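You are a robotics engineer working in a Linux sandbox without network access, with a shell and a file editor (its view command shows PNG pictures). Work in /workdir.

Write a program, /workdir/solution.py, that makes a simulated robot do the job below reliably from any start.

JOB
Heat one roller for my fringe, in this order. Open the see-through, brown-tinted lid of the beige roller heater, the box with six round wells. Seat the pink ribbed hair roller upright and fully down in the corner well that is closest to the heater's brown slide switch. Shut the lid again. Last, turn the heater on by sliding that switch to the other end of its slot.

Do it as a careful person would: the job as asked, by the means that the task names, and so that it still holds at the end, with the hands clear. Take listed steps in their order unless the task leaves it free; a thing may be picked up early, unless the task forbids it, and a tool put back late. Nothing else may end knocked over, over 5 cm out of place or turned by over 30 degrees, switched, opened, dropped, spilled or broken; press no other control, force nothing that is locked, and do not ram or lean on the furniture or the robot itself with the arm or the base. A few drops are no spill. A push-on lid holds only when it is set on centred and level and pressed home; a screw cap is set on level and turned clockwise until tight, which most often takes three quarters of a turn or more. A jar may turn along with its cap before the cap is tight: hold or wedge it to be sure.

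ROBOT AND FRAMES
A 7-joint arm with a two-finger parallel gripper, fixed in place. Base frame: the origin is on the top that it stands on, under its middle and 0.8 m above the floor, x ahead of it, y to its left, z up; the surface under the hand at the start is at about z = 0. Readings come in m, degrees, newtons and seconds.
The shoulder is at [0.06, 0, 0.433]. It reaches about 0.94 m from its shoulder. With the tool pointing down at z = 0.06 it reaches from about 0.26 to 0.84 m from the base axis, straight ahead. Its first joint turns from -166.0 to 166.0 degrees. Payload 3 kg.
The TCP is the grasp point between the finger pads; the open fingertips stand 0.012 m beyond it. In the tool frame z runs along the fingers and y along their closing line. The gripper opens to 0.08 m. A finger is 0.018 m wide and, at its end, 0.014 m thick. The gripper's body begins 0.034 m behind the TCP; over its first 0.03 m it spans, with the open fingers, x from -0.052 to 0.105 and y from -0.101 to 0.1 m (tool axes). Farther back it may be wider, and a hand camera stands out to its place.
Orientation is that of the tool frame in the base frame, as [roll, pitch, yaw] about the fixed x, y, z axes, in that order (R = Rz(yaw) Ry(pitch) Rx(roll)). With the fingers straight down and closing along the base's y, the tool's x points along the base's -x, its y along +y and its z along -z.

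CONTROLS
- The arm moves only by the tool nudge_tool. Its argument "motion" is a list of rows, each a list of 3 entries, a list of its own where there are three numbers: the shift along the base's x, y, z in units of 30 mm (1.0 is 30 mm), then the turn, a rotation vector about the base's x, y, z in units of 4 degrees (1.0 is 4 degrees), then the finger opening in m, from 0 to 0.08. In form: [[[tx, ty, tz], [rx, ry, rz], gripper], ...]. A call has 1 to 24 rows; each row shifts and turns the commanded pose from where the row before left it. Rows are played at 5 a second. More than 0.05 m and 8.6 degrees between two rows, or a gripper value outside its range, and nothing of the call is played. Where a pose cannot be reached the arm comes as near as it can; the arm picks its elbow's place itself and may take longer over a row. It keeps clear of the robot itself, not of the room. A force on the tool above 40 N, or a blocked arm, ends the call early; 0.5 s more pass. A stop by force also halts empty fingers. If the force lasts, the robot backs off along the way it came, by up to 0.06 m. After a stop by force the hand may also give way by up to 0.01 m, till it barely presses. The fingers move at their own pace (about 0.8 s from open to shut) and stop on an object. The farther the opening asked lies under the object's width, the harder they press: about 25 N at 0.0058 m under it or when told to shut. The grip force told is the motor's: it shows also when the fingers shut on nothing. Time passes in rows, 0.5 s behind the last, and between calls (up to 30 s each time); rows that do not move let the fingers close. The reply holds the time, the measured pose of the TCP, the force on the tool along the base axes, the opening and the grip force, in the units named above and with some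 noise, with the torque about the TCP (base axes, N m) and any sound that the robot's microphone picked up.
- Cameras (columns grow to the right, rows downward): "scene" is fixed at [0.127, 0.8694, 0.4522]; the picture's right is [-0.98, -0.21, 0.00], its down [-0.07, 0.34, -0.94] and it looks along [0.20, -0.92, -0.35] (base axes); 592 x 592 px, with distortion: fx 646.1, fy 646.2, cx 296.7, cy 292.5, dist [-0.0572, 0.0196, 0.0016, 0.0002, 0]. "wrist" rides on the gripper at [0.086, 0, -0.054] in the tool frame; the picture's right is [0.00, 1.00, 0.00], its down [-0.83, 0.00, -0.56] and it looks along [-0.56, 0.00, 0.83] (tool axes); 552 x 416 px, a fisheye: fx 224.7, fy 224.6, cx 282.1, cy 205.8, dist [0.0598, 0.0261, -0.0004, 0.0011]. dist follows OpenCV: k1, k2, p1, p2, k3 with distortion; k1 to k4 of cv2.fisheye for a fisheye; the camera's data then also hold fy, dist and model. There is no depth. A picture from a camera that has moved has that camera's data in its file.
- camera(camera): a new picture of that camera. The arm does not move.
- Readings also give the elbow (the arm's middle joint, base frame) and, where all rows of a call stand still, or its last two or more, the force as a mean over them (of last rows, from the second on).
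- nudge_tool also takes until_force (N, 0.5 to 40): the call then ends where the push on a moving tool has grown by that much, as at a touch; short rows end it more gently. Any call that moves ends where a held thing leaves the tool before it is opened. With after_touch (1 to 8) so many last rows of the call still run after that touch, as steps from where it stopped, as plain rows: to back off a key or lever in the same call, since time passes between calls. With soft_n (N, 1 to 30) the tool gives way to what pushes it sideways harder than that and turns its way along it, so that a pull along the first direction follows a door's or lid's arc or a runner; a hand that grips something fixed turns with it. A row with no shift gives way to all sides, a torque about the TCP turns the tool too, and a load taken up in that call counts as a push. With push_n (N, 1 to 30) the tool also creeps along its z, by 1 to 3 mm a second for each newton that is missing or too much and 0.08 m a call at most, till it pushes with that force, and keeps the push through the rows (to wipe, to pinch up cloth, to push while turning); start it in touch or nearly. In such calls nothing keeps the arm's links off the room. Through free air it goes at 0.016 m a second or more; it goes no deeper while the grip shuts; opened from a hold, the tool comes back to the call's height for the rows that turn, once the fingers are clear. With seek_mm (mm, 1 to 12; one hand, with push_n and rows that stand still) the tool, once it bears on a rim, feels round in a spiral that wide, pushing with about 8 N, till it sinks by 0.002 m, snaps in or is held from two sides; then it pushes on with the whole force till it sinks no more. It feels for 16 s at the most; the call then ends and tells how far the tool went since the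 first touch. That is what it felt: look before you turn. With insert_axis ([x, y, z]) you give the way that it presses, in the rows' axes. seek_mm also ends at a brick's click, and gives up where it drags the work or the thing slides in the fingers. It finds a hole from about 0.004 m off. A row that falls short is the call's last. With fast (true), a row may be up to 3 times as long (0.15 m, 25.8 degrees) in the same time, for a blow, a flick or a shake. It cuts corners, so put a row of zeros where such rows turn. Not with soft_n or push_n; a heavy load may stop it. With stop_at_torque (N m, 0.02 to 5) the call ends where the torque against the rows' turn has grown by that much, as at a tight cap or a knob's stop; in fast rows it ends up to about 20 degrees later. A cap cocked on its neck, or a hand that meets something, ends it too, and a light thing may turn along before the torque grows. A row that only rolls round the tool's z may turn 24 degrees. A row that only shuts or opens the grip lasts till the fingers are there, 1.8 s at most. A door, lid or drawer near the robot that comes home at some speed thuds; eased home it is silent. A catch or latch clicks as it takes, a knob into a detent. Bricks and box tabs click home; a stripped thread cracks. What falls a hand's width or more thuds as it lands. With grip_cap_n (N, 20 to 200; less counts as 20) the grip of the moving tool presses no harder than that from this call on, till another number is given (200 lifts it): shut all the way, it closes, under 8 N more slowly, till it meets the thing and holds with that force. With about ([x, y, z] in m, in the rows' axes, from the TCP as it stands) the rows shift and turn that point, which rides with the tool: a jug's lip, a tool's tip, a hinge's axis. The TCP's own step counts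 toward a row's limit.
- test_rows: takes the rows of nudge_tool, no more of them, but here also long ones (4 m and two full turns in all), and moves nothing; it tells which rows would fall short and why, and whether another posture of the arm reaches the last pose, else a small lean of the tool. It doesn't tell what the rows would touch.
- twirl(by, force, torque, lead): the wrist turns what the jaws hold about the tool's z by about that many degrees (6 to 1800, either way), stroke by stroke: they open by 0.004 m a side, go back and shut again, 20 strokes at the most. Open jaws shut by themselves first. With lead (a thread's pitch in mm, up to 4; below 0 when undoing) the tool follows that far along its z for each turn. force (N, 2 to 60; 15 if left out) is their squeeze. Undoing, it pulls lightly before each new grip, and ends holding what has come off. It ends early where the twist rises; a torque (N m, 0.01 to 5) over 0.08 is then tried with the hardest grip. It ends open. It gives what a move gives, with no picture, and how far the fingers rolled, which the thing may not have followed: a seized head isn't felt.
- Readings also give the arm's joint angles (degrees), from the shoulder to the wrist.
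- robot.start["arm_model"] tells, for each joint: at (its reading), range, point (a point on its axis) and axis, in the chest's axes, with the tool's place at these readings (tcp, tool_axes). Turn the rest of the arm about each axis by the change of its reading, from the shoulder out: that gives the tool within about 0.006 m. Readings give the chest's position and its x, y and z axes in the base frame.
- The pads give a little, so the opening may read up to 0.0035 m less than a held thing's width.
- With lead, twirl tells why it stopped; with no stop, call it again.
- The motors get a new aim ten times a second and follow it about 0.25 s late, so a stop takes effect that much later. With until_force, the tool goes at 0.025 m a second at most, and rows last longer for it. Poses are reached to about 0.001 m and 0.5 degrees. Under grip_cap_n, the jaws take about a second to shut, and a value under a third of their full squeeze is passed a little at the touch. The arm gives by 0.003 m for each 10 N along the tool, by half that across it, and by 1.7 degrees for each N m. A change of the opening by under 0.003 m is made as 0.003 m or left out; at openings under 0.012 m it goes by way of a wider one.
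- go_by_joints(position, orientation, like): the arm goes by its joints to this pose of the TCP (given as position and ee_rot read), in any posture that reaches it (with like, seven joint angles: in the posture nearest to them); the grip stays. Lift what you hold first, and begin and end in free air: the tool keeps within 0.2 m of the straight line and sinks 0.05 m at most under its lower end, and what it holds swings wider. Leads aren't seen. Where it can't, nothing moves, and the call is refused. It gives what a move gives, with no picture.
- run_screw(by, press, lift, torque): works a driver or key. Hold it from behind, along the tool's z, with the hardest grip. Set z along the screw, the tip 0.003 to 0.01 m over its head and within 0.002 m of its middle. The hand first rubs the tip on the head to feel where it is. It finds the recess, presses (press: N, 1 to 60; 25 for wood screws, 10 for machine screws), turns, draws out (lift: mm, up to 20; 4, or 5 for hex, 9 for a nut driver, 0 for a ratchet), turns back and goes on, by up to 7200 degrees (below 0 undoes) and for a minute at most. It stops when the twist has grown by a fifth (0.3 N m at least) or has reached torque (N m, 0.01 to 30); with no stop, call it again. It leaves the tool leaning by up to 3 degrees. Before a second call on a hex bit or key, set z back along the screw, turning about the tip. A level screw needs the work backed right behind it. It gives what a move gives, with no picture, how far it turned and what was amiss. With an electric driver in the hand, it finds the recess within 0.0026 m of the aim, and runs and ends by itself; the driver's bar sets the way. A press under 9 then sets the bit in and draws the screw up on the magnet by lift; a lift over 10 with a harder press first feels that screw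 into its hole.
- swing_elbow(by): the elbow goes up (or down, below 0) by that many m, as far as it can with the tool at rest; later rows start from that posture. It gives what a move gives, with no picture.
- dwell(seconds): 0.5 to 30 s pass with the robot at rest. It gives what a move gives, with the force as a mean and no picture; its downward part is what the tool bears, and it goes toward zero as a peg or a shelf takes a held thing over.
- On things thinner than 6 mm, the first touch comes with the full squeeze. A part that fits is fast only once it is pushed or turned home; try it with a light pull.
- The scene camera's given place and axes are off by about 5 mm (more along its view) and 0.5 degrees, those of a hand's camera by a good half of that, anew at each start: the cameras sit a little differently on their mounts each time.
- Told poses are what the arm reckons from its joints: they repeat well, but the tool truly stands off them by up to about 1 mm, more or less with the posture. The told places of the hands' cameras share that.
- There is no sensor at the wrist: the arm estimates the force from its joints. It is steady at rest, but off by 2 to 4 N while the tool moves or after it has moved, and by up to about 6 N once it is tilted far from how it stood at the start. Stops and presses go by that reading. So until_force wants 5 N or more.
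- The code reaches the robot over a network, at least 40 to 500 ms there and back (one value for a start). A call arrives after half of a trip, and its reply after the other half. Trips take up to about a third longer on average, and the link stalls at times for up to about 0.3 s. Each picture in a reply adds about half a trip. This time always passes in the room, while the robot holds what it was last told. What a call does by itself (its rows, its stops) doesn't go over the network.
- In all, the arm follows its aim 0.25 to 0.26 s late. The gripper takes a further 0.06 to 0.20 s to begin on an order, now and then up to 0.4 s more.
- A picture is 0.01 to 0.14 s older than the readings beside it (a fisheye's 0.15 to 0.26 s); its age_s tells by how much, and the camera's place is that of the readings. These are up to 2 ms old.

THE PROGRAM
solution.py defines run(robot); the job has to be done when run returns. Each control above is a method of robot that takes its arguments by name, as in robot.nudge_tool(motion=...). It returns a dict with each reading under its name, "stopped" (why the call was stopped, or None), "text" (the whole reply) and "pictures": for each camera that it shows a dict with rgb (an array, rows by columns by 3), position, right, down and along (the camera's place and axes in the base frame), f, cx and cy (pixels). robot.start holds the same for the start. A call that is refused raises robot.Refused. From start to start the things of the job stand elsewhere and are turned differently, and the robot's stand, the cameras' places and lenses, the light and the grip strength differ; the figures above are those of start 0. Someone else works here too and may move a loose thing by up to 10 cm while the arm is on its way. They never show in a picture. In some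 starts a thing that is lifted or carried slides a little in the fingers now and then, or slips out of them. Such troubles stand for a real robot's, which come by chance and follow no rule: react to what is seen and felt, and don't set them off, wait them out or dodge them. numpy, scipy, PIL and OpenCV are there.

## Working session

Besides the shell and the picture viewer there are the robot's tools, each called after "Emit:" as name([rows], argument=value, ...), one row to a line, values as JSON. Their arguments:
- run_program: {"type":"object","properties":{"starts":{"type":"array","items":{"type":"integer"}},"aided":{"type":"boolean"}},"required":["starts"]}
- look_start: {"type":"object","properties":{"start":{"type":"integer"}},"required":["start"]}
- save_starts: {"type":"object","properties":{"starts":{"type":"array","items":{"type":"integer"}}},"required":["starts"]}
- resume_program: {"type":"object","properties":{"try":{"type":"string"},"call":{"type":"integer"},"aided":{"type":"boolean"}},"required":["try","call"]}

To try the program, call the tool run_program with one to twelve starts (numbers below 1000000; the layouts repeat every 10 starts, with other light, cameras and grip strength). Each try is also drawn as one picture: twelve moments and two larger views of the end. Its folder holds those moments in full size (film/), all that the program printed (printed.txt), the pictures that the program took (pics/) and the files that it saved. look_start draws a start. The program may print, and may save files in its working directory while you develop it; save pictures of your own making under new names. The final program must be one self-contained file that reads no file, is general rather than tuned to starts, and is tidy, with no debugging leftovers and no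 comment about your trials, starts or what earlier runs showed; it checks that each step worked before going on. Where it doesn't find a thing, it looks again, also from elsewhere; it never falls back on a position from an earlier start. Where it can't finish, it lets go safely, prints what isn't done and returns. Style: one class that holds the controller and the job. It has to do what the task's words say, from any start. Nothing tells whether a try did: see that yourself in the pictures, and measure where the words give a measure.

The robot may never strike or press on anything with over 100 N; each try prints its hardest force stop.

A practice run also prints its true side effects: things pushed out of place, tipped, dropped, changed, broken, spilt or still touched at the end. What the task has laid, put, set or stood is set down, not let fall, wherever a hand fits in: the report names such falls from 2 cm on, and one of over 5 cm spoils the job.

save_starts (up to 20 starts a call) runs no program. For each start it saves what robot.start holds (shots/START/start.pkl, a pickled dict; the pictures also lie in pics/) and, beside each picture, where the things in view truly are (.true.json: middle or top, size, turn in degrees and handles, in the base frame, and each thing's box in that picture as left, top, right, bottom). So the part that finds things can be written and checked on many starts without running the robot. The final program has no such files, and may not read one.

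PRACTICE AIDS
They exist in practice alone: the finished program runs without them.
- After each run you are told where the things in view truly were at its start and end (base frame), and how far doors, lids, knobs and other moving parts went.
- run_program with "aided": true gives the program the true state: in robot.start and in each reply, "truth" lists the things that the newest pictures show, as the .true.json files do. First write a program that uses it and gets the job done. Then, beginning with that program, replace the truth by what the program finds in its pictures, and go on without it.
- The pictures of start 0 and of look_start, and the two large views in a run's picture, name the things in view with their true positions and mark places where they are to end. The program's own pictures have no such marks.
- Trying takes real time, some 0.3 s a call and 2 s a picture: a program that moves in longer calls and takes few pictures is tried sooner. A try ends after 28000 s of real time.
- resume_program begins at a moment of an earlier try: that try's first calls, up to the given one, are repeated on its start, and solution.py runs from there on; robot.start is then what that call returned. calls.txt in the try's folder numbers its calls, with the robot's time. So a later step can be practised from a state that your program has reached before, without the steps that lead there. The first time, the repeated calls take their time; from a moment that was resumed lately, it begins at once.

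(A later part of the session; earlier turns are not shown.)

Emit:
run_program(starts=[103,104,105,106,107,108,109,110,111,112], aided=false)

```text
start 103: the program ran to its end; ended at 240 s after 145 calls; force stops 0; side effects: none; picture: runs/016_start103/film.png
truly, at the start (base frame, m): roller heater lid middle [0.39, 0.218, 0.097], turned to -0.0 degrees (shut 0.0, open 100.0); pink hair roller middle [0.327, 0.448, 0.035], turned 111.0 degrees; front right roller well top [0.325, 0.196, 0.03], turned -135.0 degrees; roller heater switch middle [0.291, 0.241, 0.062], slid to 0.0 (shut 0.0, open 0.018); small spray bottle trigger middle [0.292, -0.053, 0.18], turned to -0.0 degrees (shut 0.0, open 20.0); hot roller heater plug middle [0.51, 0.056, 0.24], turned -135.0 degrees; toothbrush charger plug middle [0.544, 0.089, 0.24], turned -135.0 degrees; small spray bottle middle [0.279, -0.081, 0.112], turned -115.0 degrees; hot roller heater cord middle [0.386, 0.074, 0.031]; hot roller heater middle [0.376, 0.232, 0.028], turned -135.0 degrees
truly, at the end (base frame, m): roller heater lid middle [0.39, 0.216, 0.097], turned to -0.0 degrees (shut 0.0, open 100.0); pink hair roller middle [0.325, 0.194, 0.065], turned -116.0 degrees; roller heater switch middle [0.278, 0.227, 0.062], slid to 0.018 (shut 0.0, open 0.018); hot roller heater middle [0.377, 0.23, 0.028], turned -135.0 degrees; toothbrush head middle [0.473, 0.454, 0.193], turned -135.0 degrees; hand mirror middle [0.171, 0.253, 0.006], turned -93.0 degrees; toothbrush button middle [0.463, 0.463, 0.104], slid to -0.0 (shut 0.0, open 0.002); hot roller heater cord middle [0.386, 0.074, 0.031]; electric toothbrush middle [0.474, 0.453, 0.084], turned -135.0 degrees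; hot roller heater plug middle [0.51, 0.056, 0.24], turned -135.0 degrees; toothbrush charger plug middle [0.544, 0.089, 0.24], turned -135.0 degrees; lid middle [0.389, 0.495, 0.048], turned -125.0 degrees; body butter jar middle [0.389, 0.495, 0.025], turned -125.0 degrees; toothbrush charger cord middle [0.629, 0.304, 0.025]; small spray bottle middle [0.279, -0.081, 0.112], turned -115.0 degrees; toothbrush charger middle [0.615, 0.389, 0.017], turned -135.0 degrees
truly, parts that move: roller heater lid turns from 0 (shut) to 100 (open) degrees: -0 at the start, -0 to 100 on the way, -0 at the end; roller heater switch slides from 0 (shut) to 18 (open) mm: 0 at the start, 0 to 18 on the way, 18 at the end; small spray bottle trigger turns from 0 (shut) to 20 (open) degrees: -0 at the start, -0 to -0 on the way, -0 at the end; toothbrush button slides from 0 (shut) to 2 (open) mm: -0 at the start, -0 to -0 on the way, -0 at the end; top right drawer slides from 0 (shut) to 410 (open) mm: 0 at the start, 0 to 0 on the way, 0 at the end; cleaner start key slides from 0 (shut) to 2 (open) mm: -0 at the start, -0 to -0 on the way, -0 at the end; jewelry cleaner lid turns from 0 (shut) to 104 (open) degrees: -0 at the start, -0 to -0 on the way, -0 at the end
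Done: the roller is in its well, the lid is shut and the heater is on.

start 104: the program ran to its end; ended at 229 s after 153 calls; force stops 0; side effects: none; picture: runs/016_start104/film.png
truly, at the start (base frame, m): roller heater lid middle [0.425, 0.254, 0.097], turned to -0.0 degrees (shut 0.0, open 100.0); pink hair roller middle [0.366, 0.595, 0.035], turned -99.0 degrees; front right roller well top [0.36, 0.231, 0.03], turned -135.0 degrees; roller heater switch middle [0.326, 0.277, 0.062], slid to 0.0 (shut 0.0, open 0.018); small spray bottle trigger middle [0.328, -0.018, 0.18], turned to -0.0 degrees (shut 0.0, open 20.0); hot roller heater plug middle [0.546, 0.091, 0.24], turned -135.0 degrees; toothbrush charger plug middle [0.58, 0.125, 0.24], turned -135.0 degrees; small spray bottle middle [0.315, -0.046, 0.112], turned -115.0 degrees; hot roller heater cord middle [0.421, 0.11, 0.031]; hot roller heater middle [0.412, 0.267, 0.028], turned -135.0 degrees
truly, at the end (base frame, m): roller heater lid middle [0.425, 0.253, 0.097], turned to -0.0 degrees (shut 0.0, open 100.0); pink hair roller middle [0.36, 0.23, 0.065], turned -98.0 degrees; front right roller well top [0.36, 0.231, 0.03], turned -135.0 degrees; roller heater switch middle [0.313, 0.263, 0.062], slid to 0.018 (shut 0.0, open 0.018); hot roller heater middle [0.412, 0.267, 0.028], turned -135.0 degrees; toothbrush head middle [0.508, 0.489, 0.193], turned -135.0 degrees; hand mirror middle [0.206, 0.288, 0.006], turned -93.0 degrees; toothbrush button middle [0.498, 0.499, 0.104], slid to -0.0 (shut 0.0, open 0.002); hot roller heater cord middle [0.421, 0.11, 0.031]; electric toothbrush middle [0.509, 0.488, 0.084], turned -135.0 degrees; lid middle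 [0.424, 0.53, 0.048], turned -125.0 degrees; hot roller heater plug middle [0.546, 0.091, 0.24], turned -135.0 degrees; toothbrush charger plug middle [0.58, 0.125, 0.24], turned -135.0 degrees; body butter jar middle [0.424, 0.53, 0.025], turned -125.0 degrees; small spray bottle trigger middle [0.328, -0.018, 0.18], turned to -0.0 degrees (shut 0.0, open 20.0); toothbrush charger cord middle [0.665, 0.34, 0.025]
truly, parts that move: roller heater lid turns from 0 (shut) to 100 (open) degrees: -0 at the start, -0 to 100 on the way, -0 at the end; roller heater switch slides from 0 (shut) to 18 (open) mm: 0 at the start, 0 to 18 on the way, 18 at the end; small spray bottle trigger turns from 0 (shut) to 20 (open) degrees: -0 at the start, -0 to -0 on the way, -0 at the end; toothbrush button slides from 0 (shut) to 2 (open) mm: -0 at the start, -0 to -0 on the way, -0 at the end; top right drawer slides from 0 (shut) to 410 (open) mm: 0 at the start, 0 to 0 on the way, 0 at the end; cleaner start key slides from 0 (shut) to 2 (open) mm: -0 at the start, -0 to -0 on the way, -0 at the end; jewelry cleaner lid turns from 0 (shut) to 104 (open) degrees: -0 at the start, -0 to -0 on the way, -0 at the end; wide counter drawer slides from 0 (shut) to 410 (open) mm: 0 at the start, 0 to 0 on the way, 0 at the end
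Done: the roller is in its well, the lid is shut and the heater is on.

start 105: the program ran to its end; ended at 226 s after 159 calls; force stops 0; side effects: none; picture: runs/016_start105/film.png
truly, at the start (base frame, m): roller heater lid middle [0.39, 0.218, 0.097], turned to -0.0 degrees (shut 0.0, open 100.0); pink hair roller middle [0.34, 0.569, 0.035], turned 61.0 degrees; front right roller well top [0.325, 0.196, 0.03], turned -135.0 degrees; roller heater switch middle [0.291, 0.241, 0.062], slid to 0.0 (shut 0.0, open 0.018); hot roller heater plug middle [0.51, 0.055, 0.24], turned -135.0 degrees; small spray bottle trigger middle [0.292, -0.054, 0.18], turned to -0.0 degrees (shut 0.0, open 20.0); toothbrush charger plug middle [0.544, 0.089, 0.24], turned -135.0 degrees; small spray bottle middle [0.279, -0.081, 0.112], turned -115.0 degrees; hot roller heater cord middle [0.386, 0.074, 0.031]
truly, at the end (base frame, m): roller heater lid middle [0.389, 0.218, 0.097], turned to -0.0 degrees (shut 0.0, open 100.0); pink hair roller middle [0.325, 0.194, 0.065], turned 61.0 degrees; front right roller well top [0.324, 0.195, 0.03], turned -134.0 degrees; roller heater switch middle [0.277, 0.227, 0.062], slid to 0.018 (shut 0.0, open 0.018); hot roller heater middle [0.375, 0.231, 0.028], turned -134.0 degrees; toothbrush head middle [0.473, 0.454, 0.193], turned -135.0 degrees; hand mirror middle [0.171, 0.253, 0.006], turned -93.0 degrees; toothbrush button middle [0.463, 0.463, 0.104], slid to -0.0 (shut 0.0, open 0.002); hot roller heater cord middle [0.386, 0.074, 0.031]; electric toothbrush middle [0.474, 0.453, 0.084], turned -135.0 degrees; lid middle [0.389, 0.495, 0.048], turned -125.0 degrees; hot roller heater plug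 middle [0.51, 0.055, 0.24], turned -135.0 degrees; toothbrush charger plug middle [0.544, 0.089, 0.24], turned -135.0 degrees; body butter jar middle [0.389, 0.495, 0.025], turned -125.0 degrees; toothbrush charger cord middle [0.63, 0.304, 0.025]; small spray bottle middle [0.279, -0.081, 0.112], turned -115.0 degrees
truly, parts that move: roller heater lid turns from 0 (shut) to 100 (open) degrees: -0 at the start, -0 to 100 on the way, -0 at the end; roller heater switch slides from 0 (shut) to 18 (open) mm: 0 at the start, 0 to 18 on the way, 18 at the end; small spray bottle trigger turns from 0 (shut) to 20 (open) degrees: -0 at the start, -0 to -0 on the way, -0 at the end; toothbrush button slides from 0 (shut) to 2 (open) mm: -0 at the start, -0 to -0 on the way, -0 at the end; top right drawer slides from 0 (shut) to 410 (open) mm: 0 at the start, 0 to 0 on the way, 0 at the end; cleaner start key slides from 0 (shut) to 2 (open) mm: -0 at the start, -0 to -0 on the way, -0 at the end; jewelry cleaner lid turns from 0 (shut) to 104 (open) degrees: -0 at the start, -0 to -0 on the way, -0 at the end; wide counter drawer slides from 0 (shut) to 410 (open) mm: 0 at the start, 0 to 0 on the way, 0 at the end
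Done: the roller is in its well, the lid is shut and the heater is on.

start 106: the program ran to its end; ended at 216 s after 142 calls; force stops 0; side effects: none; picture: runs/016_start106/film.png
truly, at the start (base frame, m): roller heater lid middle [0.425, 0.183, 0.097], turned to -0.0 degrees (shut 0.0, open 100.0); pink hair roller middle [0.312, 0.357, 0.035], turned -108.0 degrees; front right roller well top [0.36, 0.161, 0.03], turned -135.0 degrees; roller heater switch middle [0.326, 0.206, 0.062], slid to 0.0 (shut 0.0, open 0.018); hot roller heater plug middle [0.546, 0.02, 0.24], turned -135.0 degrees; toothbrush charger plug middle [0.58, 0.054, 0.24], turned -135.0 degrees; toothbrush head middle [0.508, 0.418, 0.193], turned -135.0 degrees; small spray bottle trigger middle [0.328, -0.089, 0.18], turned to -0.0 degrees (shut 0.0, open 20.0); hot roller heater middle [0.412, 0.196, 0.028], turned -135.0 degrees; hot roller heater cord middle [0.421, 0.039, 0.031]; toothbrush button middle [0.498, 0.428, 0.104], slid to -0.0 (shut 0.0, open 0.002); electric toothbrush middle [0.509, 0.417, 0.084], turned -135.0 degrees; small spray bottle middle [0.315, -0.117, 0.112], turned -115.0 degrees; toothbrush charger cord middle [0.665, 0.269, 0.025]; hand mirror middle [0.206, 0.218, 0.006], turned -93.0 degrees
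truly, at the end (base frame, m): roller heater lid middle [0.425, 0.182, 0.097], turned to -0.0 degrees (shut 0.0, open 100.0); pink hair roller middle [0.36, 0.158, 0.065], turned -109.0 degrees; front right roller well top [0.36, 0.159, 0.03], turned -134.0 degrees; roller heater switch middle [0.313, 0.191, 0.062], slid to 0.018 (shut 0.0, open 0.018); hot roller heater middle [0.411, 0.195, 0.028], turned -134.0 degrees; toothbrush head middle [0.508, 0.418, 0.193], turned -135.0 degrees; hand mirror middle [0.206, 0.218, 0.006], turned -93.0 degrees; toothbrush button middle [0.498, 0.428, 0.104], slid to -0.0 (shut 0.0, open 0.002); hot roller heater cord middle [0.421, 0.039, 0.031]; electric toothbrush middle [0.509, 0.417, 0.084], turned -135.0 degrees; lid middle [0.424, 0.46, 0.048], turned -125.0 degrees; hot roller heater plug middle [0.546, 0.02, 0.24], turned -135.0 degrees; body butter jar middle [0.424, 0.46, 0.025], turned -125.0 degrees; small spray bottle trigger middle [0.328, -0.089, 0.18], turned to -0.0 degrees (shut 0.0, open 20.0); toothbrush charger cord middle [0.665, 0.269, 0.025]; small spray bottle middle [0.315, -0.117, 0.112], turned -115.0 degrees
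truly, parts that move: roller heater lid turns from 0 (shut) to 100 (open) degrees: -0 at the start, -0 to 100 on the way, -0 at the end; roller heater switch slides from 0 (shut) to 18 (open) mm: 0 at the start, 0 to 18 on the way, 18 at the end; small spray bottle trigger turns from 0 (shut) to 20 (open) degrees: -0 at the start, -0 to -0 on the way, -0 at the end; toothbrush button slides from 0 (shut) to 2 (open) mm: -0 at the start, -0 to -0 on the way, -0 at the end; cleaner start key slides from 0 (shut) to 2 (open) mm: -0 at the start, -0 to -0 on the way, -0 at the end; jewelry cleaner lid turns from 0 (shut) to 104 (open) degrees: -0 at the start, -0 to -0 on the way, -0 at the end
Done: the roller is in its well, the lid is shut and the heater is on.

start 107: the program ran to its end; ended at 217 s after 160 calls; force stops 0; side effects: none; picture: runs/016_start107/film.png
truly, at the start (base frame, m): roller heater lid middle [0.39, 0.218, 0.097], turned to -0.0 degrees (shut 0.0, open 100.0); pink hair roller middle [0.336, 0.559, 0.035], turned 37.0 degrees; front right roller well top [0.325, 0.196, 0.03], turned -135.0 degrees; roller heater switch middle [0.291, 0.241, 0.062], slid to 0.0 (shut 0.0, open 0.018); hot roller heater plug middle [0.51, 0.056, 0.24], turned -135.0 degrees; toothbrush charger plug middle [0.544, 0.089, 0.24], turned -135.0 degrees; small spray bottle trigger middle [0.292, -0.053, 0.18], turned to -0.0 degrees (shut 0.0, open 20.0); hot roller heater cord middle [0.386, 0.074, 0.031]; toothbrush head middle [0.473, 0.454, 0.193], turned -135.0 degrees; hot roller heater middle [0.376, 0.232, 0.028], turned -135.0 degrees; small spray bottle middle [0.279, -0.081, 0.112], turned -115.0 degrees
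truly, at the end (base frame, m): roller heater lid middle [0.39, 0.217, 0.097], turned to -0.0 degrees (shut 0.0, open 100.0); pink hair roller middle [0.325, 0.195, 0.065], turned 6.0 degrees; roller heater switch middle [0.278, 0.226, 0.062], slid to 0.018 (shut 0.0, open 0.018); hot roller heater middle [0.376, 0.231, 0.028], turned -134.0 degrees; toothbrush head middle [0.473, 0.454, 0.193], turned -135.0 degrees; hand mirror middle [0.171, 0.253, 0.006], turned -93.0 degrees; toothbrush button middle [0.463, 0.463, 0.104], slid to -0.0 (shut 0.0, open 0.002); hot roller heater cord middle [0.386, 0.074, 0.031]; electric toothbrush middle [0.474, 0.453, 0.084], turned -135.0 degrees; hot roller heater plug middle [0.51, 0.056, 0.24], turned -135.0 degrees; lid middle [0.389, 0.495, 0.048], turned -125.0 degrees; toothbrush charger plug middle [0.544, 0.089, 0.24], turned -135.0 degrees; body butter jar middle [0.389, 0.495, 0.025], turned -125.0 degrees; toothbrush charger cord middle [0.629, 0.304, 0.025]; small spray bottle middle [0.279, -0.081, 0.112], turned -115.0 degrees; toothbrush charger middle [0.615, 0.389, 0.017], turned -135.0 degrees
truly, parts that move: roller heater lid turns from 0 (shut) to 100 (open) degrees: -0 at the start, -0 to 100 on the way, -0 at the end; roller heater switch slides from 0 (shut) to 18 (open) mm: 0 at the start, 0 to 18 on the way, 18 at the end; small spray bottle trigger turns from 0 (shut) to 20 (open) degrees: -0 at the start, -0 to -0 on the way, -0 at the end; toothbrush button slides from 0 (shut) to 2 (open) mm: -0 at the start, -0 to -0 on the way, -0 at the end; top right drawer slides from 0 (shut) to 410 (open) mm: 0 at the start, 0 to 0 on the way, 0 at the end; cleaner start key slides from 0 (shut) to 2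 (open) mm: -0 at the start, -0 to -0 on the way, -0 at the end; jewelry cleaner lid turns from 0 (shut) to 104 (open) degrees: -0 at the start, -0 to -0 on the way, -0 at the end; wide counter drawer slides from 0 (shut) to 410 (open) mm: 0 at the start, 0 to 0 on the way, 0 at the end
Done: the roller is in its well, the lid is shut and the heater is on.

start 108: the program ran to its end; ended at 250 s after 145 calls; force stops 0; side effects: none; picture: runs/016_start108/film.png
truly, at the start (base frame, m): roller heater lid middle [0.425, 0.183, 0.097], turned to -0.0 degrees (shut 0.0, open 100.0); pink hair roller middle [0.334, 0.342, 0.035], turned -50.0 degrees; front right roller well top [0.36, 0.161, 0.03], turned -135.0 degrees; roller heater switch middle [0.326, 0.206, 0.062], slid to 0.0 (shut 0.0, open 0.018); toothbrush head middle [0.508, 0.418, 0.193], turned -135.0 degrees
truly, at the end (base frame, m): roller heater lid middle [0.424, 0.183, 0.097], turned to -0.0 degrees (shut 0.0, open 100.0); pink hair roller middle [0.359, 0.16, 0.065], turned -51.0 degrees; front right roller well top [0.359, 0.16, 0.03], turned -135.0 degrees; roller heater switch middle [0.312, 0.192, 0.062], slid to 0.018 (shut 0.0, open 0.018); hot roller heater middle [0.411, 0.196, 0.028], turned -135.0 degrees; toothbrush head middle [0.508, 0.418, 0.193], turned -135.0 degrees; hand mirror middle [0.206, 0.218, 0.006], turned -93.0 degrees; toothbrush button middle [0.498, 0.428, 0.104], slid to -0.0 (shut 0.0, open 0.002); hot roller heater cord middle [0.421, 0.039, 0.031]; electric toothbrush middle [0.509, 0.417, 0.084], turned -135.0 degrees; hot roller heater plug middle [0.546, 0.02, 0.24], turned -135.0 degrees; lid middle [0.424, 0.46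, 0.048], turned -125.0 degrees; toothbrush charger plug middle [0.58, 0.054, 0.24], turned -135.0 degrees; body butter jar middle [0.424, 0.46, 0.025], turned -125.0 degrees; small spray bottle trigger middle [0.328, -0.089, 0.18], turned to -0.0 degrees (shut 0.0, open 20.0); toothbrush charger cord middle [0.665, 0.269, 0.025]
truly, parts that move: roller heater lid turns from 0 (shut) to 100 (open) degrees: -0 at the start, -0 to 100 on the way, -0 at the end; roller heater switch slides from 0 (shut) to 18 (open) mm: 0 at the start, 0 to 18 on the way, 18 at the end; toothbrush button slides from 0 (shut) to 2 (open) mm: -0 at the start, -0 to -0 on the way, -0 at the end; small spray bottle trigger turns from 0 (shut) to 20 (open) degrees: -0 at the start, -0 to -0 on the way, -0 at the end; cleaner start key slides from 0 (shut) to 2 (open) mm: -0 at the start, -0 to -0 on the way, -0 at the end; jewelry cleaner lid turns from 0 (shut) to 104 (open) degrees: -0 at the start, -0 to -0 on the way, -0 at the end
Done: the roller is in its well, the lid is shut and the heater is on.

start 109: the program ran to its end; ended at 217 s after 148 calls; force stops 0; side effects: none; picture: runs/016_start109/film.png
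truly, at the start (base frame, m): roller heater lid middle [0.425, 0.183, 0.097], turned to -0.0 degrees (shut 0.0, open 100.0); pink hair roller middle [0.297, 0.396, 0.035], turned 74.0 degrees; front right roller well top [0.36, 0.161, 0.03], turned -135.0 degrees; roller heater switch middle [0.326, 0.206, 0.062], slid to 0.0 (shut 0.0, open 0.018); toothbrush head middle [0.508, 0.418, 0.193], turned -135.0 degrees; lid middle [0.424, 0.46, 0.048], turned -125.0 degrees; toothbrush button middle [0.498, 0.428, 0.104], slid to -0.0 (shut 0.0, open 0.002); body butter jar middle [0.424, 0.46, 0.025], turned -125.0 degrees
truly, at the end (base frame, m): roller heater lid middle [0.426, 0.18, 0.097], turned to -0.0 degrees (shut 0.0, open 100.0); pink hair roller middle [0.361, 0.158, 0.065], turned 45.0 degrees; front right roller well top [0.361, 0.158, 0.03], turned -135.0 degrees; roller heater switch middle [0.314, 0.19, 0.062], slid to 0.018 (shut 0.0, open 0.018); hot roller heater middle [0.412, 0.194, 0.028], turned -135.0 degrees; toothbrush head middle [0.508, 0.418, 0.193], turned -135.0 degrees; hand mirror middle [0.206, 0.218, 0.006], turned -93.0 degrees; toothbrush button middle [0.498, 0.428, 0.104], slid to -0.0 (shut 0.0, open 0.002); hot roller heater cord middle [0.421, 0.039, 0.031]; hot roller heater plug middle [0.546, 0.02, 0.24], turned -135.0 degrees; electric toothbrush middle [0.509, 0.417, 0.084], turned -135.0 degrees; toothbrush charger plug middle [0.58, 0.054, 0.24], turned -135.0 degrees; lid middle [0.424, 0.46, 0.048], turned -125.0 degrees; body butter jar middle [0.424, 0.46, 0.025], turned -125.0 degrees; small spray bottle trigger middle [0.328, -0.089, 0.18], turned to -0.0 degrees (shut 0.0, open 20.0); toothbrush charger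 cord middle [0.665, 0.269, 0.025]
truly, parts that move: roller heater lid turns from 0 (shut) to 100 (open) degrees: -0 at the start, -0 to 100 on the way, -0 at the end; roller heater switch slides from 0 (shut) to 18 (open) mm: 0 at the start, 0 to 18 on the way, 18 at the end; toothbrush button slides from 0 (shut) to 2 (open) mm: -0 at the start, -0 to -0 on the way, -0 at the end; small spray bottle trigger turns from 0 (shut) to 20 (open) degrees: -0 at the start, -0 to -0 on the way, -0 at the end; cleaner start key slides from 0 (shut) to 2 (open) mm: -0 at the start, -0 to -0 on the way, -0 at the end; jewelry cleaner lid turns from 0 (shut) to 104 (open) degrees: -0 at the start, -0 to -0 on the way, -0 at the end
Done: the roller is in its well, the lid is shut and the heater is on.

start 110: the program ran to its end; ended at 230 s after 146 calls; force stops 0; side effects: none; picture: runs/016_start110/film.png
truly, at the start (base frame, m): roller heater lid middle [0.425, 0.183, 0.097], turned to -0.0 degrees (shut 0.0, open 100.0); pink hair roller middle [0.341, 0.398, 0.035], turned -92.0 degrees; front right roller well top [0.36, 0.161, 0.03], turned -135.0 degrees; roller heater switch middle [0.326, 0.206, 0.062], slid to 0.0 (shut 0.0, open 0.018); toothbrush head middle [0.508, 0.418, 0.193], turned -135.0 degrees; toothbrush button middle [0.498, 0.428, 0.104], slid to -0.0 (shut 0.0, open 0.002); electric toothbrush middle [0.509, 0.417, 0.084], turned -135.0 degrees; lid middle [0.424, 0.46, 0.048], turned -125.0 degrees; toothbrush charger plug middle [0.58, 0.054, 0.24], turned -135.0 degrees; body butter jar middle [0.424, 0.46, 0.025], turned -125.0 degrees; hot roller heater plug middle [0.546, 0.02, 0.24], turned -135.0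 degrees; hot roller heater middle [0.412, 0.196, 0.028], turned -135.0 degrees
truly, at the end (base frame, m): roller heater lid middle [0.424, 0.183, 0.097], turned to -0.0 degrees (shut 0.0, open 100.0); pink hair roller middle [0.36, 0.16, 0.065], turned -121.0 degrees; front right roller well top [0.359, 0.16, 0.03], turned -135.0 degrees; roller heater switch middle [0.312, 0.192, 0.062], slid to 0.018 (shut 0.0, open 0.018); hot roller heater middle [0.411, 0.196, 0.028], turned -135.0 degrees; toothbrush head middle [0.508, 0.418, 0.193], turned -135.0 degrees; hand mirror middle [0.206, 0.218, 0.006], turned -93.0 degrees; toothbrush button middle [0.498, 0.428, 0.104], slid to -0.0 (shut 0.0, open 0.002); hot roller heater cord middle [0.421, 0.039, 0.031]; electric toothbrush middle [0.509, 0.417, 0.084], turned -135.0 degrees; hot roller heater plug middle [0.546, 0.02, 0.24], turned -135.0 degrees; lid middle [0.424, 0.46, 0.048], turned -125.0 degrees; toothbrush charger plug middle [0.58, 0.054, 0.24], turned -135.0 degrees; body butter jar middle [0.424, 0.46, 0.025], turned -125.0 degrees; small spray bottle trigger middle [0.328, -0.089, 0.18], turned to -0.0 degrees (shut 0.0, open 20.0); toothbrush charger cord middle [0.665, 0.269, 0.025]
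truly, parts that move: roller heater lid turns from 0 (shut) to 100 (open) degrees: -0 at the start, -0 to 100 on the way, -0 at the end; roller heater switch slides from 0 (shut) to 18 (open) mm: 0 at the start, 0 to 18 on the way, 18 at the end; toothbrush button slides from 0 (shut) to 2 (open) mm: -0 at the start, -0 to -0 on the way, -0 at the end; small spray bottle trigger turns from 0 (shut) to 20 (open) degrees: -0 at the start, -0 to -0 on the way, -0 at the end; cleaner start key slides from 0 (shut) to 2 (open) mm: -0 at the start, -0 to -0 on the way, -0 at the end; jewelry cleaner lid turns from 0 (shut) to 104 (open) degrees: -0 at the start, -0 to -0 on the way, -0 at the end
Done: the roller is in its well, the lid is shut and the heater is on.

start 111: the program ran to its end; ended at 231 s after 150 calls; force stops 0; side effects: none; picture: runs/016_start111/film.png
truly, at the start (base frame, m): roller heater lid middle [0.425, 0.183, 0.097], turned to -0.0 degrees (shut 0.0, open 100.0); pink hair roller middle [0.373, 0.367, 0.035], turned 137.0 degrees; front right roller well top [0.36, 0.161, 0.03], turned -135.0 degrees; roller heater switch middle [0.326, 0.206, 0.062], slid to 0.0 (shut 0.0, open 0.018); toothbrush head middle [0.508, 0.418, 0.193], turned -135.0 degrees; lid middle [0.424, 0.46, 0.048], turned -125.0 degrees; toothbrush button middle [0.498, 0.428, 0.104], slid to -0.0 (shut 0.0, open 0.002); body butter jar middle [0.424, 0.46, 0.025], turned -125.0 degrees; electric toothbrush middle [0.509, 0.417, 0.084], turned -135.0 degrees; hot roller heater middle [0.412, 0.196, 0.028], turned -135.0 degrees; hand mirror middle [0.206, 0.218, 0.006], turned -93.0 degrees
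truly, at the end (base frame, m): roller heater lid middle [0.425, 0.183, 0.097], turned to -0.0 degrees (shut 0.0, open 100.0); pink hair roller middle [0.361, 0.16, 0.065], turned 167.0 degrees; front right roller well top [0.36, 0.16, 0.03], turned -135.0 degrees; roller heater switch middle [0.313, 0.192, 0.062], slid to 0.018 (shut 0.0, open 0.018); hot roller heater middle [0.412, 0.196, 0.028], turned -135.0 degrees; toothbrush head middle [0.508, 0.418, 0.193], turned -135.0 degrees; hand mirror middle [0.206, 0.218, 0.006], turned -93.0 degrees; toothbrush button middle [0.498, 0.428, 0.104], slid to -0.0 (shut 0.0, open 0.002); hot roller heater cord middle [0.421, 0.039, 0.031]; electric toothbrush middle [0.509, 0.417, 0.084], turned -135.0 degrees; lid middle [0.424, 0.46, 0.048], turned -125.0 degrees; hot roller heater plug middle [0.546, 0.02, 0.24], turned -135.0 degrees; toothbrush charger plug middle [0.58, 0.054, 0.24], turned -135.0 degrees; body butter jar middle [0.424, 0.46, 0.025], turned -125.0 degrees; toothbrush charger cord middle [0.665, 0.269, 0.025]; small spray bottle middle [0.315, -0.117, 0.112], turned -115.0 degrees
truly, parts that move: roller heater lid turns from 0 (shut) to 100 (open) degrees: -0 at the start, -0 to 100 on the way, -0 at the end; roller heater switch slides from 0 (shut) to 18 (open) mm: 0 at the start, 0 to 18 on the way, 18 at the end; toothbrush button slides from 0 (shut) to 2 (open) mm: -0 at the start, -0 to -0 on the way, -0 at the end; small spray bottle trigger turns from 0 (shut) to 20 (open) degrees: -0 at the start, -0 to -0 on the way, -0 at the end; top right drawer slides from 0 (shut) to 410 (open) mm: 0 at the start, 0 to 0 on the way, 0 at the end; cleaner start key slides from 0 (shut) to 2 (open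) mm: -0 at the start, -0 to -0 on the way, -0 at the end; jewelry cleaner lid turns from 0 (shut) to 104 (open) degrees: -0 at the start, -0 to -0 on the way, -0 at the end
Done: the roller is in its well, the lid is shut and the heater is on.

start 112: the program ran to its end; ended at 240 s after 142 calls; force stops 0; side effects: none; picture: runs/016_start112/film.png
truly, at the start (base frame, m): roller heater lid middle [0.39, 0.218, 0.097], turned to -0.0 degrees (shut 0.0, open 100.0); pink hair roller middle [0.295, 0.383, 0.035], turned -81.0 degrees; front right roller well top [0.325, 0.196, 0.03], turned -135.0 degrees; roller heater switch middle [0.291, 0.241, 0.062], slid to 0.0 (shut 0.0, open 0.018); toothbrush head middle [0.473, 0.454, 0.193], turned -135.0 degrees; hot roller heater plug middle [0.51, 0.056, 0.24], turned -135.0 degrees; toothbrush charger plug middle [0.544, 0.089, 0.24], turned -135.0 degrees; hot roller heater middle [0.376, 0.232, 0.028], turned -135.0 degrees; toothbrush button middle [0.463, 0.463, 0.104], slid to -0.0 (shut 0.0, open 0.002); small spray bottle trigger middle [0.292, -0.053, 0.18], turned to -0.0 degrees (shut 0.0, open 20.0); electric toothbrush middle [0.474, 0.453, 0.084], turned -135.0 degrees; hand mirror middle [0.171, 0.253, 0.006], turned -93.0 degrees; lid middle [0.389, 0.495, 0.048], turned -125.0 degrees; hot roller heater cord middle [0.386, 0.074, 0.031]; body butter jar middle [0.389, 0.495, 0.025], turned -125.0 degrees
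truly, at the end (base frame, m): roller heater lid middle [0.39, 0.218, 0.097], turned to -0.0 degrees (shut 0.0, open 100.0); pink hair roller middle [0.325, 0.196, 0.065], turned -112.0 degrees; front right roller well top [0.324, 0.195, 0.03], turned -135.0 degrees; roller heater switch middle [0.278, 0.228, 0.062], slid to 0.018 (shut 0.0, open 0.018); hot roller heater middle [0.376, 0.231, 0.028], turned -135.0 degrees; toothbrush head middle [0.473, 0.454, 0.193], turned -135.0 degrees; hand mirror middle [0.171, 0.253, 0.006], turned -93.0 degrees; toothbrush button middle [0.463, 0.463, 0.104], slid to -0.0 (shut 0.0, open 0.002); hot roller heater cord middle [0.386, 0.074, 0.031]; electric toothbrush middle [0.474, 0.453, 0.084], turned -135.0 degrees; lid middle [0.389, 0.495, 0.048], turned -125.0 degrees; hot roller heater plug middle [0.51, 0.056, 0.24], turned -135.0 degrees; toothbrush charger plug middle [0.544, 0.089, 0.24], turned -135.0 degrees; body butter jar middle [0.389, 0.495, 0.025], turned -125.0 degrees; toothbrush charger cord middle [0.629, 0.304, 0.025]; small spray bottle middle [0.279, -0.081, 0.112], turned -115.0 degrees
truly, parts that move: roller heater lid turns from 0 (shut) to 100 (open) degrees: -0 at the start, -0 to 100 on the way, -0 at the end; roller heater switch slides from 0 (shut) to 18 (open) mm: 0 at the start, 0 to 18 on the way, 18 at the end; toothbrush button slides from 0 (shut) to 2 (open) mm: -0 at the start, -0 to -0 on the way, -0 at the end; small spray bottle trigger turns from 0 (shut) to 20 (open) degrees: -0 at the start, -0 to -0 on the way, -0 at the end; top right drawer slides from 0 (shut) to 410 (open) mm: 0 at the start, 0 to 0 on the way, 0 at the end; cleaner start key slides from 0 (shut)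 to 2 (open) mm: -0 at the start, -0 to -0 on the way, -0 at the end; jewelry cleaner lid turns from 0 (shut) to 104 (open) degrees: -0 at the start, -0 to -0 on the way, -0 at the end
Done: the roller is in its well, the lid is shut and the heater is on.
```

```bash
cd /workdir; python an.py 016 2>&1 | cut -c1-330
```

```text
== runs/016_start103 Done: the roller is in its well, the lid is shut and the heater is on.
   limber [0.2s] False | choose_grip [0.3s] (np.float64(225.0), 0, 0.060399999999999995, np.float64(0.0372588662515 | #88 z0.0747 touch | #89 z0.0747 touch | #121 z0.1291 touch
   shares [0.99, 0.99, 1.0, 0.94, 0.94, 0.89, 0.89, 1.0, 0.91, 1.0] Fmax 11
   held ['c [-0.0007 -0. 0.0119] ax [-0.005 0.001 -1. ]', 'c [ 0.0002 -0.0001 0.0116] ax [ 0.009 -0. -1. ]', 'c [-0.0001 -0. 0.0117] ax [ 0.009 0. -1. ]']
   lid ['(-0.0, None, [[67, 120]])', '(99.0, None, [[36, 113]])', '(99.0, None, [[39, 114]])', '(0.0, None, [[58, 120]])', '(-0.0, None, [[52, 120]])'] knob ['(np.float64(-3.186015994130753e-05), None, [[12, 12]])', '(0.0177, None, [[12, 12]])']
== runs/016_start104 Done: the roller is in its well, the lid is shut and the heater is on.
   choose_grip [0.1s] (np.float64(0.0), 0, 0.060399999999999995, np.float64(0.0)) | #95 z0.0746 touch | #96 z0.0747 touch | #128 z0.1314 touch
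   shares [1.0, 1.0, 0.98, 0.98, 0.95, 0.94, 0.94, 0.88, 0.88, 0.9, 0.83, 0.96] Fmax 11
   held ['c [ 0.0009 -0.0001 0.0114] ax [ 0.01 -0.001 -1. ]', 'c [ 0.0011 -0.0001 0.0114] ax [ 0.007 0.002 -1. ]', 'c [ 0.0008 -0.0001 0.0115] ax [ 0.003 0.003 -1. ]']
   lid ['(-0.0, None, [[69, 121]])', '(99.1, None, [[37, 116]])', '(99.1, None, [[30, 116]])', '(0.0, None, [[71, 122]])', '(-0.0, None, [[62, 120]])'] knob ['(np.float64(-6.243030516814287e-05), None, [[12, 12]])', '(0.0177, None, [[10, 12]])']
== runs/016_start105 Done: the roller is in its well, the lid is shut and the heater is on.
   choose_grip [0.1s] (np.float64(0.0), 0, 0.060399999999999995, np.float64(0.0)) | #100 z0.0757 touch | #101 z0.0756 touch | #134 z0.1292 touch
   shares [0.98, 0.98, 1.0, 1.0, 0.95, 0.96, 0.96, 0.96, 0.96, 0.98, 0.98, 1.0] Fmax 13
   held ['c [-0.001 -0.0002 0.0126] ax [ 0.014 0.001 -1. ]', 'c [-0.001 -0.0002 0.0126] ax [ 0.01 0.003 -1. ]', 'c [-0.001 -0.0002 0.0126] ax [ 0.01 0.003 -1. ]']
   lid ['(-0.0, None, [[61, 121]])', '(98.8, None, [[46, 115]])', '(99.0, None, [[48, 115]])', '(0.0, None, [[62, 121]])', '(0.0, None, [[58, 120]])'] knob ['(-0.0001, None, [[12, 12]])', '(0.0179, None, [[12, 12]])']
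== runs/016_start106 Done: the roller is in its well, the lid is shut and the heater is on.
   choose_grip [0.1s] (np.float64(0.0), 0, 0.060399999999999995, np.float64(0.007071329999992 | #84 z0.0747 touch | #85 z0.075 touch | #115 z0.1296 touch
   shares [0.97, 0.97, 0.97, 0.95, 0.95, 0.95, 0.95, 0.95, 0.95, 1.0] Fmax 12
   held ['c [ 0.001 -0.0001 0.0118] ax [ 0.009 -0.002 -1. ]', 'c [ 0.001 -0.0001 0.0117] ax [ 0.005 -0.001 -1. ]', 'c [ 0.0011 -0.0001 0.0117] ax [ 0.008 -0. -1. ]']
   lid ['(0.0, None, [[56, 120]])', '(99.2, None, [[58, 115]])', '(99.4, None, [[54, 116]])', '(0.0, None, [[56, 121]])', '(-0.0, None, [[50, 121]])'] knob ['(-0.0001, None, [[12, 14]])', '(0.0178, None, [[12, 12]])']
== runs/016_start107 Done: the roller is in its well, the lid is shut and the heater is on.
   choose_grip [0.1s] (np.float64(30.0), 0, 0.060399999999999995, np.float64(0.0)) | #103 z0.0749 touch | #104 z0.0749 touch | #135 z0.1282 touch
   shares [0.96, 0.96, 0.96, 0.96, 1.0, 0.94, 0.94, 0.96, 0.96, 1.0, 0.81, 0.99] Fmax 15
   held ['c [-0.0003 -0.0002 0.0117] ax [ 0.02 0.001 -1. ]', 'c [-0.0003 -0.0002 0.0117] ax [ 0.014 0.003 -1. ]', 'c [-0.0003 -0.0001 0.0117] ax [ 0.017 0.001 -1. ]']
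   lid ['(-0.0, None, [[68, 121]])', '(99.1, None, [[42, 114]])', '(99.1, None, [[43, 115]])', '(-0.0, None, [[81, 121]])', '(0.0, None, [[60, 121]])'] knob ['(np.float64(-1.2867829944774801e-05), None, [[12, 12]])', '(0.0180, None, [[12, 12]])']
== runs/016_start108 Done: the roller is in its well, the lid is shut and the heater is on.
   choose_grip [0.1s] (np.float64(-1.4210854715202004e-14), 0, 0.060399999999999995, np.float | #86 z0.0747 touch | #87 z0.0748 touch | #118 z0.1295 touch
   shares [0.99, 0.99, 1.0, 0.96, 0.96, 0.94, 0.92, 0.96, 0.96, 1.0] Fmax 10
   held ['c [ 0.0008 -0.0002 0.0117] ax [ 0.01 -0.001 -1. ]', 'c [ 0.001 -0.0002 0.0117] ax [ 0.006 0.001 -1. ]', 'c [ 0.0009 -0.0002 0.0117] ax [ 0.007 -0. -1. ]']
   lid ['(-0.0, None, [[64, 119]])', '(99.0, None, [[44, 115]])', '(99.0, None, [[57, 114]])', '(-0.0, None, [[71, 121]])', '(-0.0, None, [[73, 119]])'] knob ['(np.float64(8.097591812607751e-05), None, [[12, 12]])', '(0.0178, None, [[12, 12]])']
== runs/016_start109 Done: the roller is in its well, the lid is shut and the heater is on.
   choose_grip [0.1s] (np.float64(29.99999999999997), 0, 0.060399999999999995, np.float64(0.0 | #88 z0.0739 touch | #89 z0.0739 touch | #121 z0.1292 touch
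   shares [0.96, 0.96, 0.97, 0.96, 0.96, 0.92, 0.92, 0.94, 0.94, 0.99] Fmax 14
   held ['c [ 0.0004 -0.0002 0.0108] ax [ 0.011 0.002 -1. ]', 'c [ 0.0004 -0.0002 0.0108] ax [ 0.009 0.005 -1. ]', 'c [ 0.0004 -0.0002 0.0108] ax [ 0.009 0.004 -1. ]']
   lid ['(0.0, None, [[61, 121]])', '(99.0, None, [[36, 115]])', '(99.1, None, [[39, 116]])', '(0.0, None, [[54, 121]])', '(0.0, None, [[55, 120]])'] knob ['(-0.0001, None, [[12, 12]])', '(0.0178, None, [[12, 12]])']
== runs/016_start110 Done: the roller is in its well, the lid is shut and the heater is on.
   choose_grip [0.1s] (np.float64(29.999999999999957), 0, 0.060399999999999995, np.float64(0. | #85 z0.0749 touch | #86 z0.0749 touch | #120 z0.129 touch
   shares [0.95, 0.95, 0.92, 0.96, 0.96, 1.0, 1.0, 1.0, 0.67, 0.96] Fmax 13
   held ['c [-0. -0. 0.0117] ax [ 0.016 -0.003 -1. ]', 'c [-0.0001 -0. 0.0117] ax [ 0.007 -0.002 -1. ]', 'c [-0.0001 -0. 0.0117] ax [ 0.011 -0.002 -1. ]']
   lid ['(0.0, None, [[70, 120]])', '(98.9, None, [[51, 116]])', '(99.0, None, [[37, 116]])', '(0.0, None, [[75, 121]])', '(0.0, None, [[66, 120]])'] knob ['(0.0001, None, [[11, 12]])', '(0.0181, None, [[7, 12]])']
== runs/016_start111 Done: the roller is in its well, the lid is shut and the heater is on.
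   choose_grip [0.2s] (np.float64(-30.000000000000014), 0, 0.060399999999999995, np.float64(0 | #90 z0.0753 touch | #91 z0.0753 touch | #124 z0.13 touch
   shares [0.94, 0.94, 0.95, 0.96, 0.96, 0.89, 0.89, 0.91, 0.91, 0.97] Fmax 10
   held ['c [-0. -0.0001 0.0124] ax [ 0.005 0.002 -1. ]', 'c [ 0.0001 -0.0001 0.0124] ax [ 0.002 0.004 -1. ]', 'c [-0. -0.0001 0.0124] ax [ 0. 0.003 -1. ]']
   lid ['(-0.0, None, [[67, 120]])', '(99.1, None, [[50, 115]])', '(99.1, None, [[44, 115]])', '(0.0, None, [[66, 121]])', '(-0.0, None, [[77, 121]])'] knob ['(np.float64(-7.617185467594936e-05), None, [[12, 12]])', '(0.0179, None, [[12, 12]])']
== runs/016_start112 Done: the roller is in its well, the lid is shut and the heater is on.
   choose_grip [0.1s] (np.float64(29.999999999999986), 0, 0.060399999999999995, np.float64(0. | #83 z0.075 touch | #84 z0.0749 touch | #117 z0.1297 touch | #132 z0.0724 F18
   shares [0.97, 0.97, 0.94, 0.94, 0.94, 0.94, 0.94, 0.98, 1.0, 1.0] Fmax 18
   held ['c [ 0.0002 -0.0001 0.0118] ax [ 0.013 0.002 -1. ]', 'c [ 0.0004 -0.0002 0.0117] ax [ 0.013 0.005 -1. ]', 'c [ 0.0003 -0.0002 0.0117] ax [ 0.014 0.004 -1. ]']
   lid ['(-0.0, None, [[59, 120]])', '(98.9, None, [[46, 114]])', '(98.9, None, [[35, 114]])', '(-0.0, None, [[60, 120]])', '(-0.0, None, [[60, 120]])'] knob ['(np.float64(-5.4957319364663196e-05), None, [[12, 12]])', '(0.0178, None, [[12, 12]])']
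```

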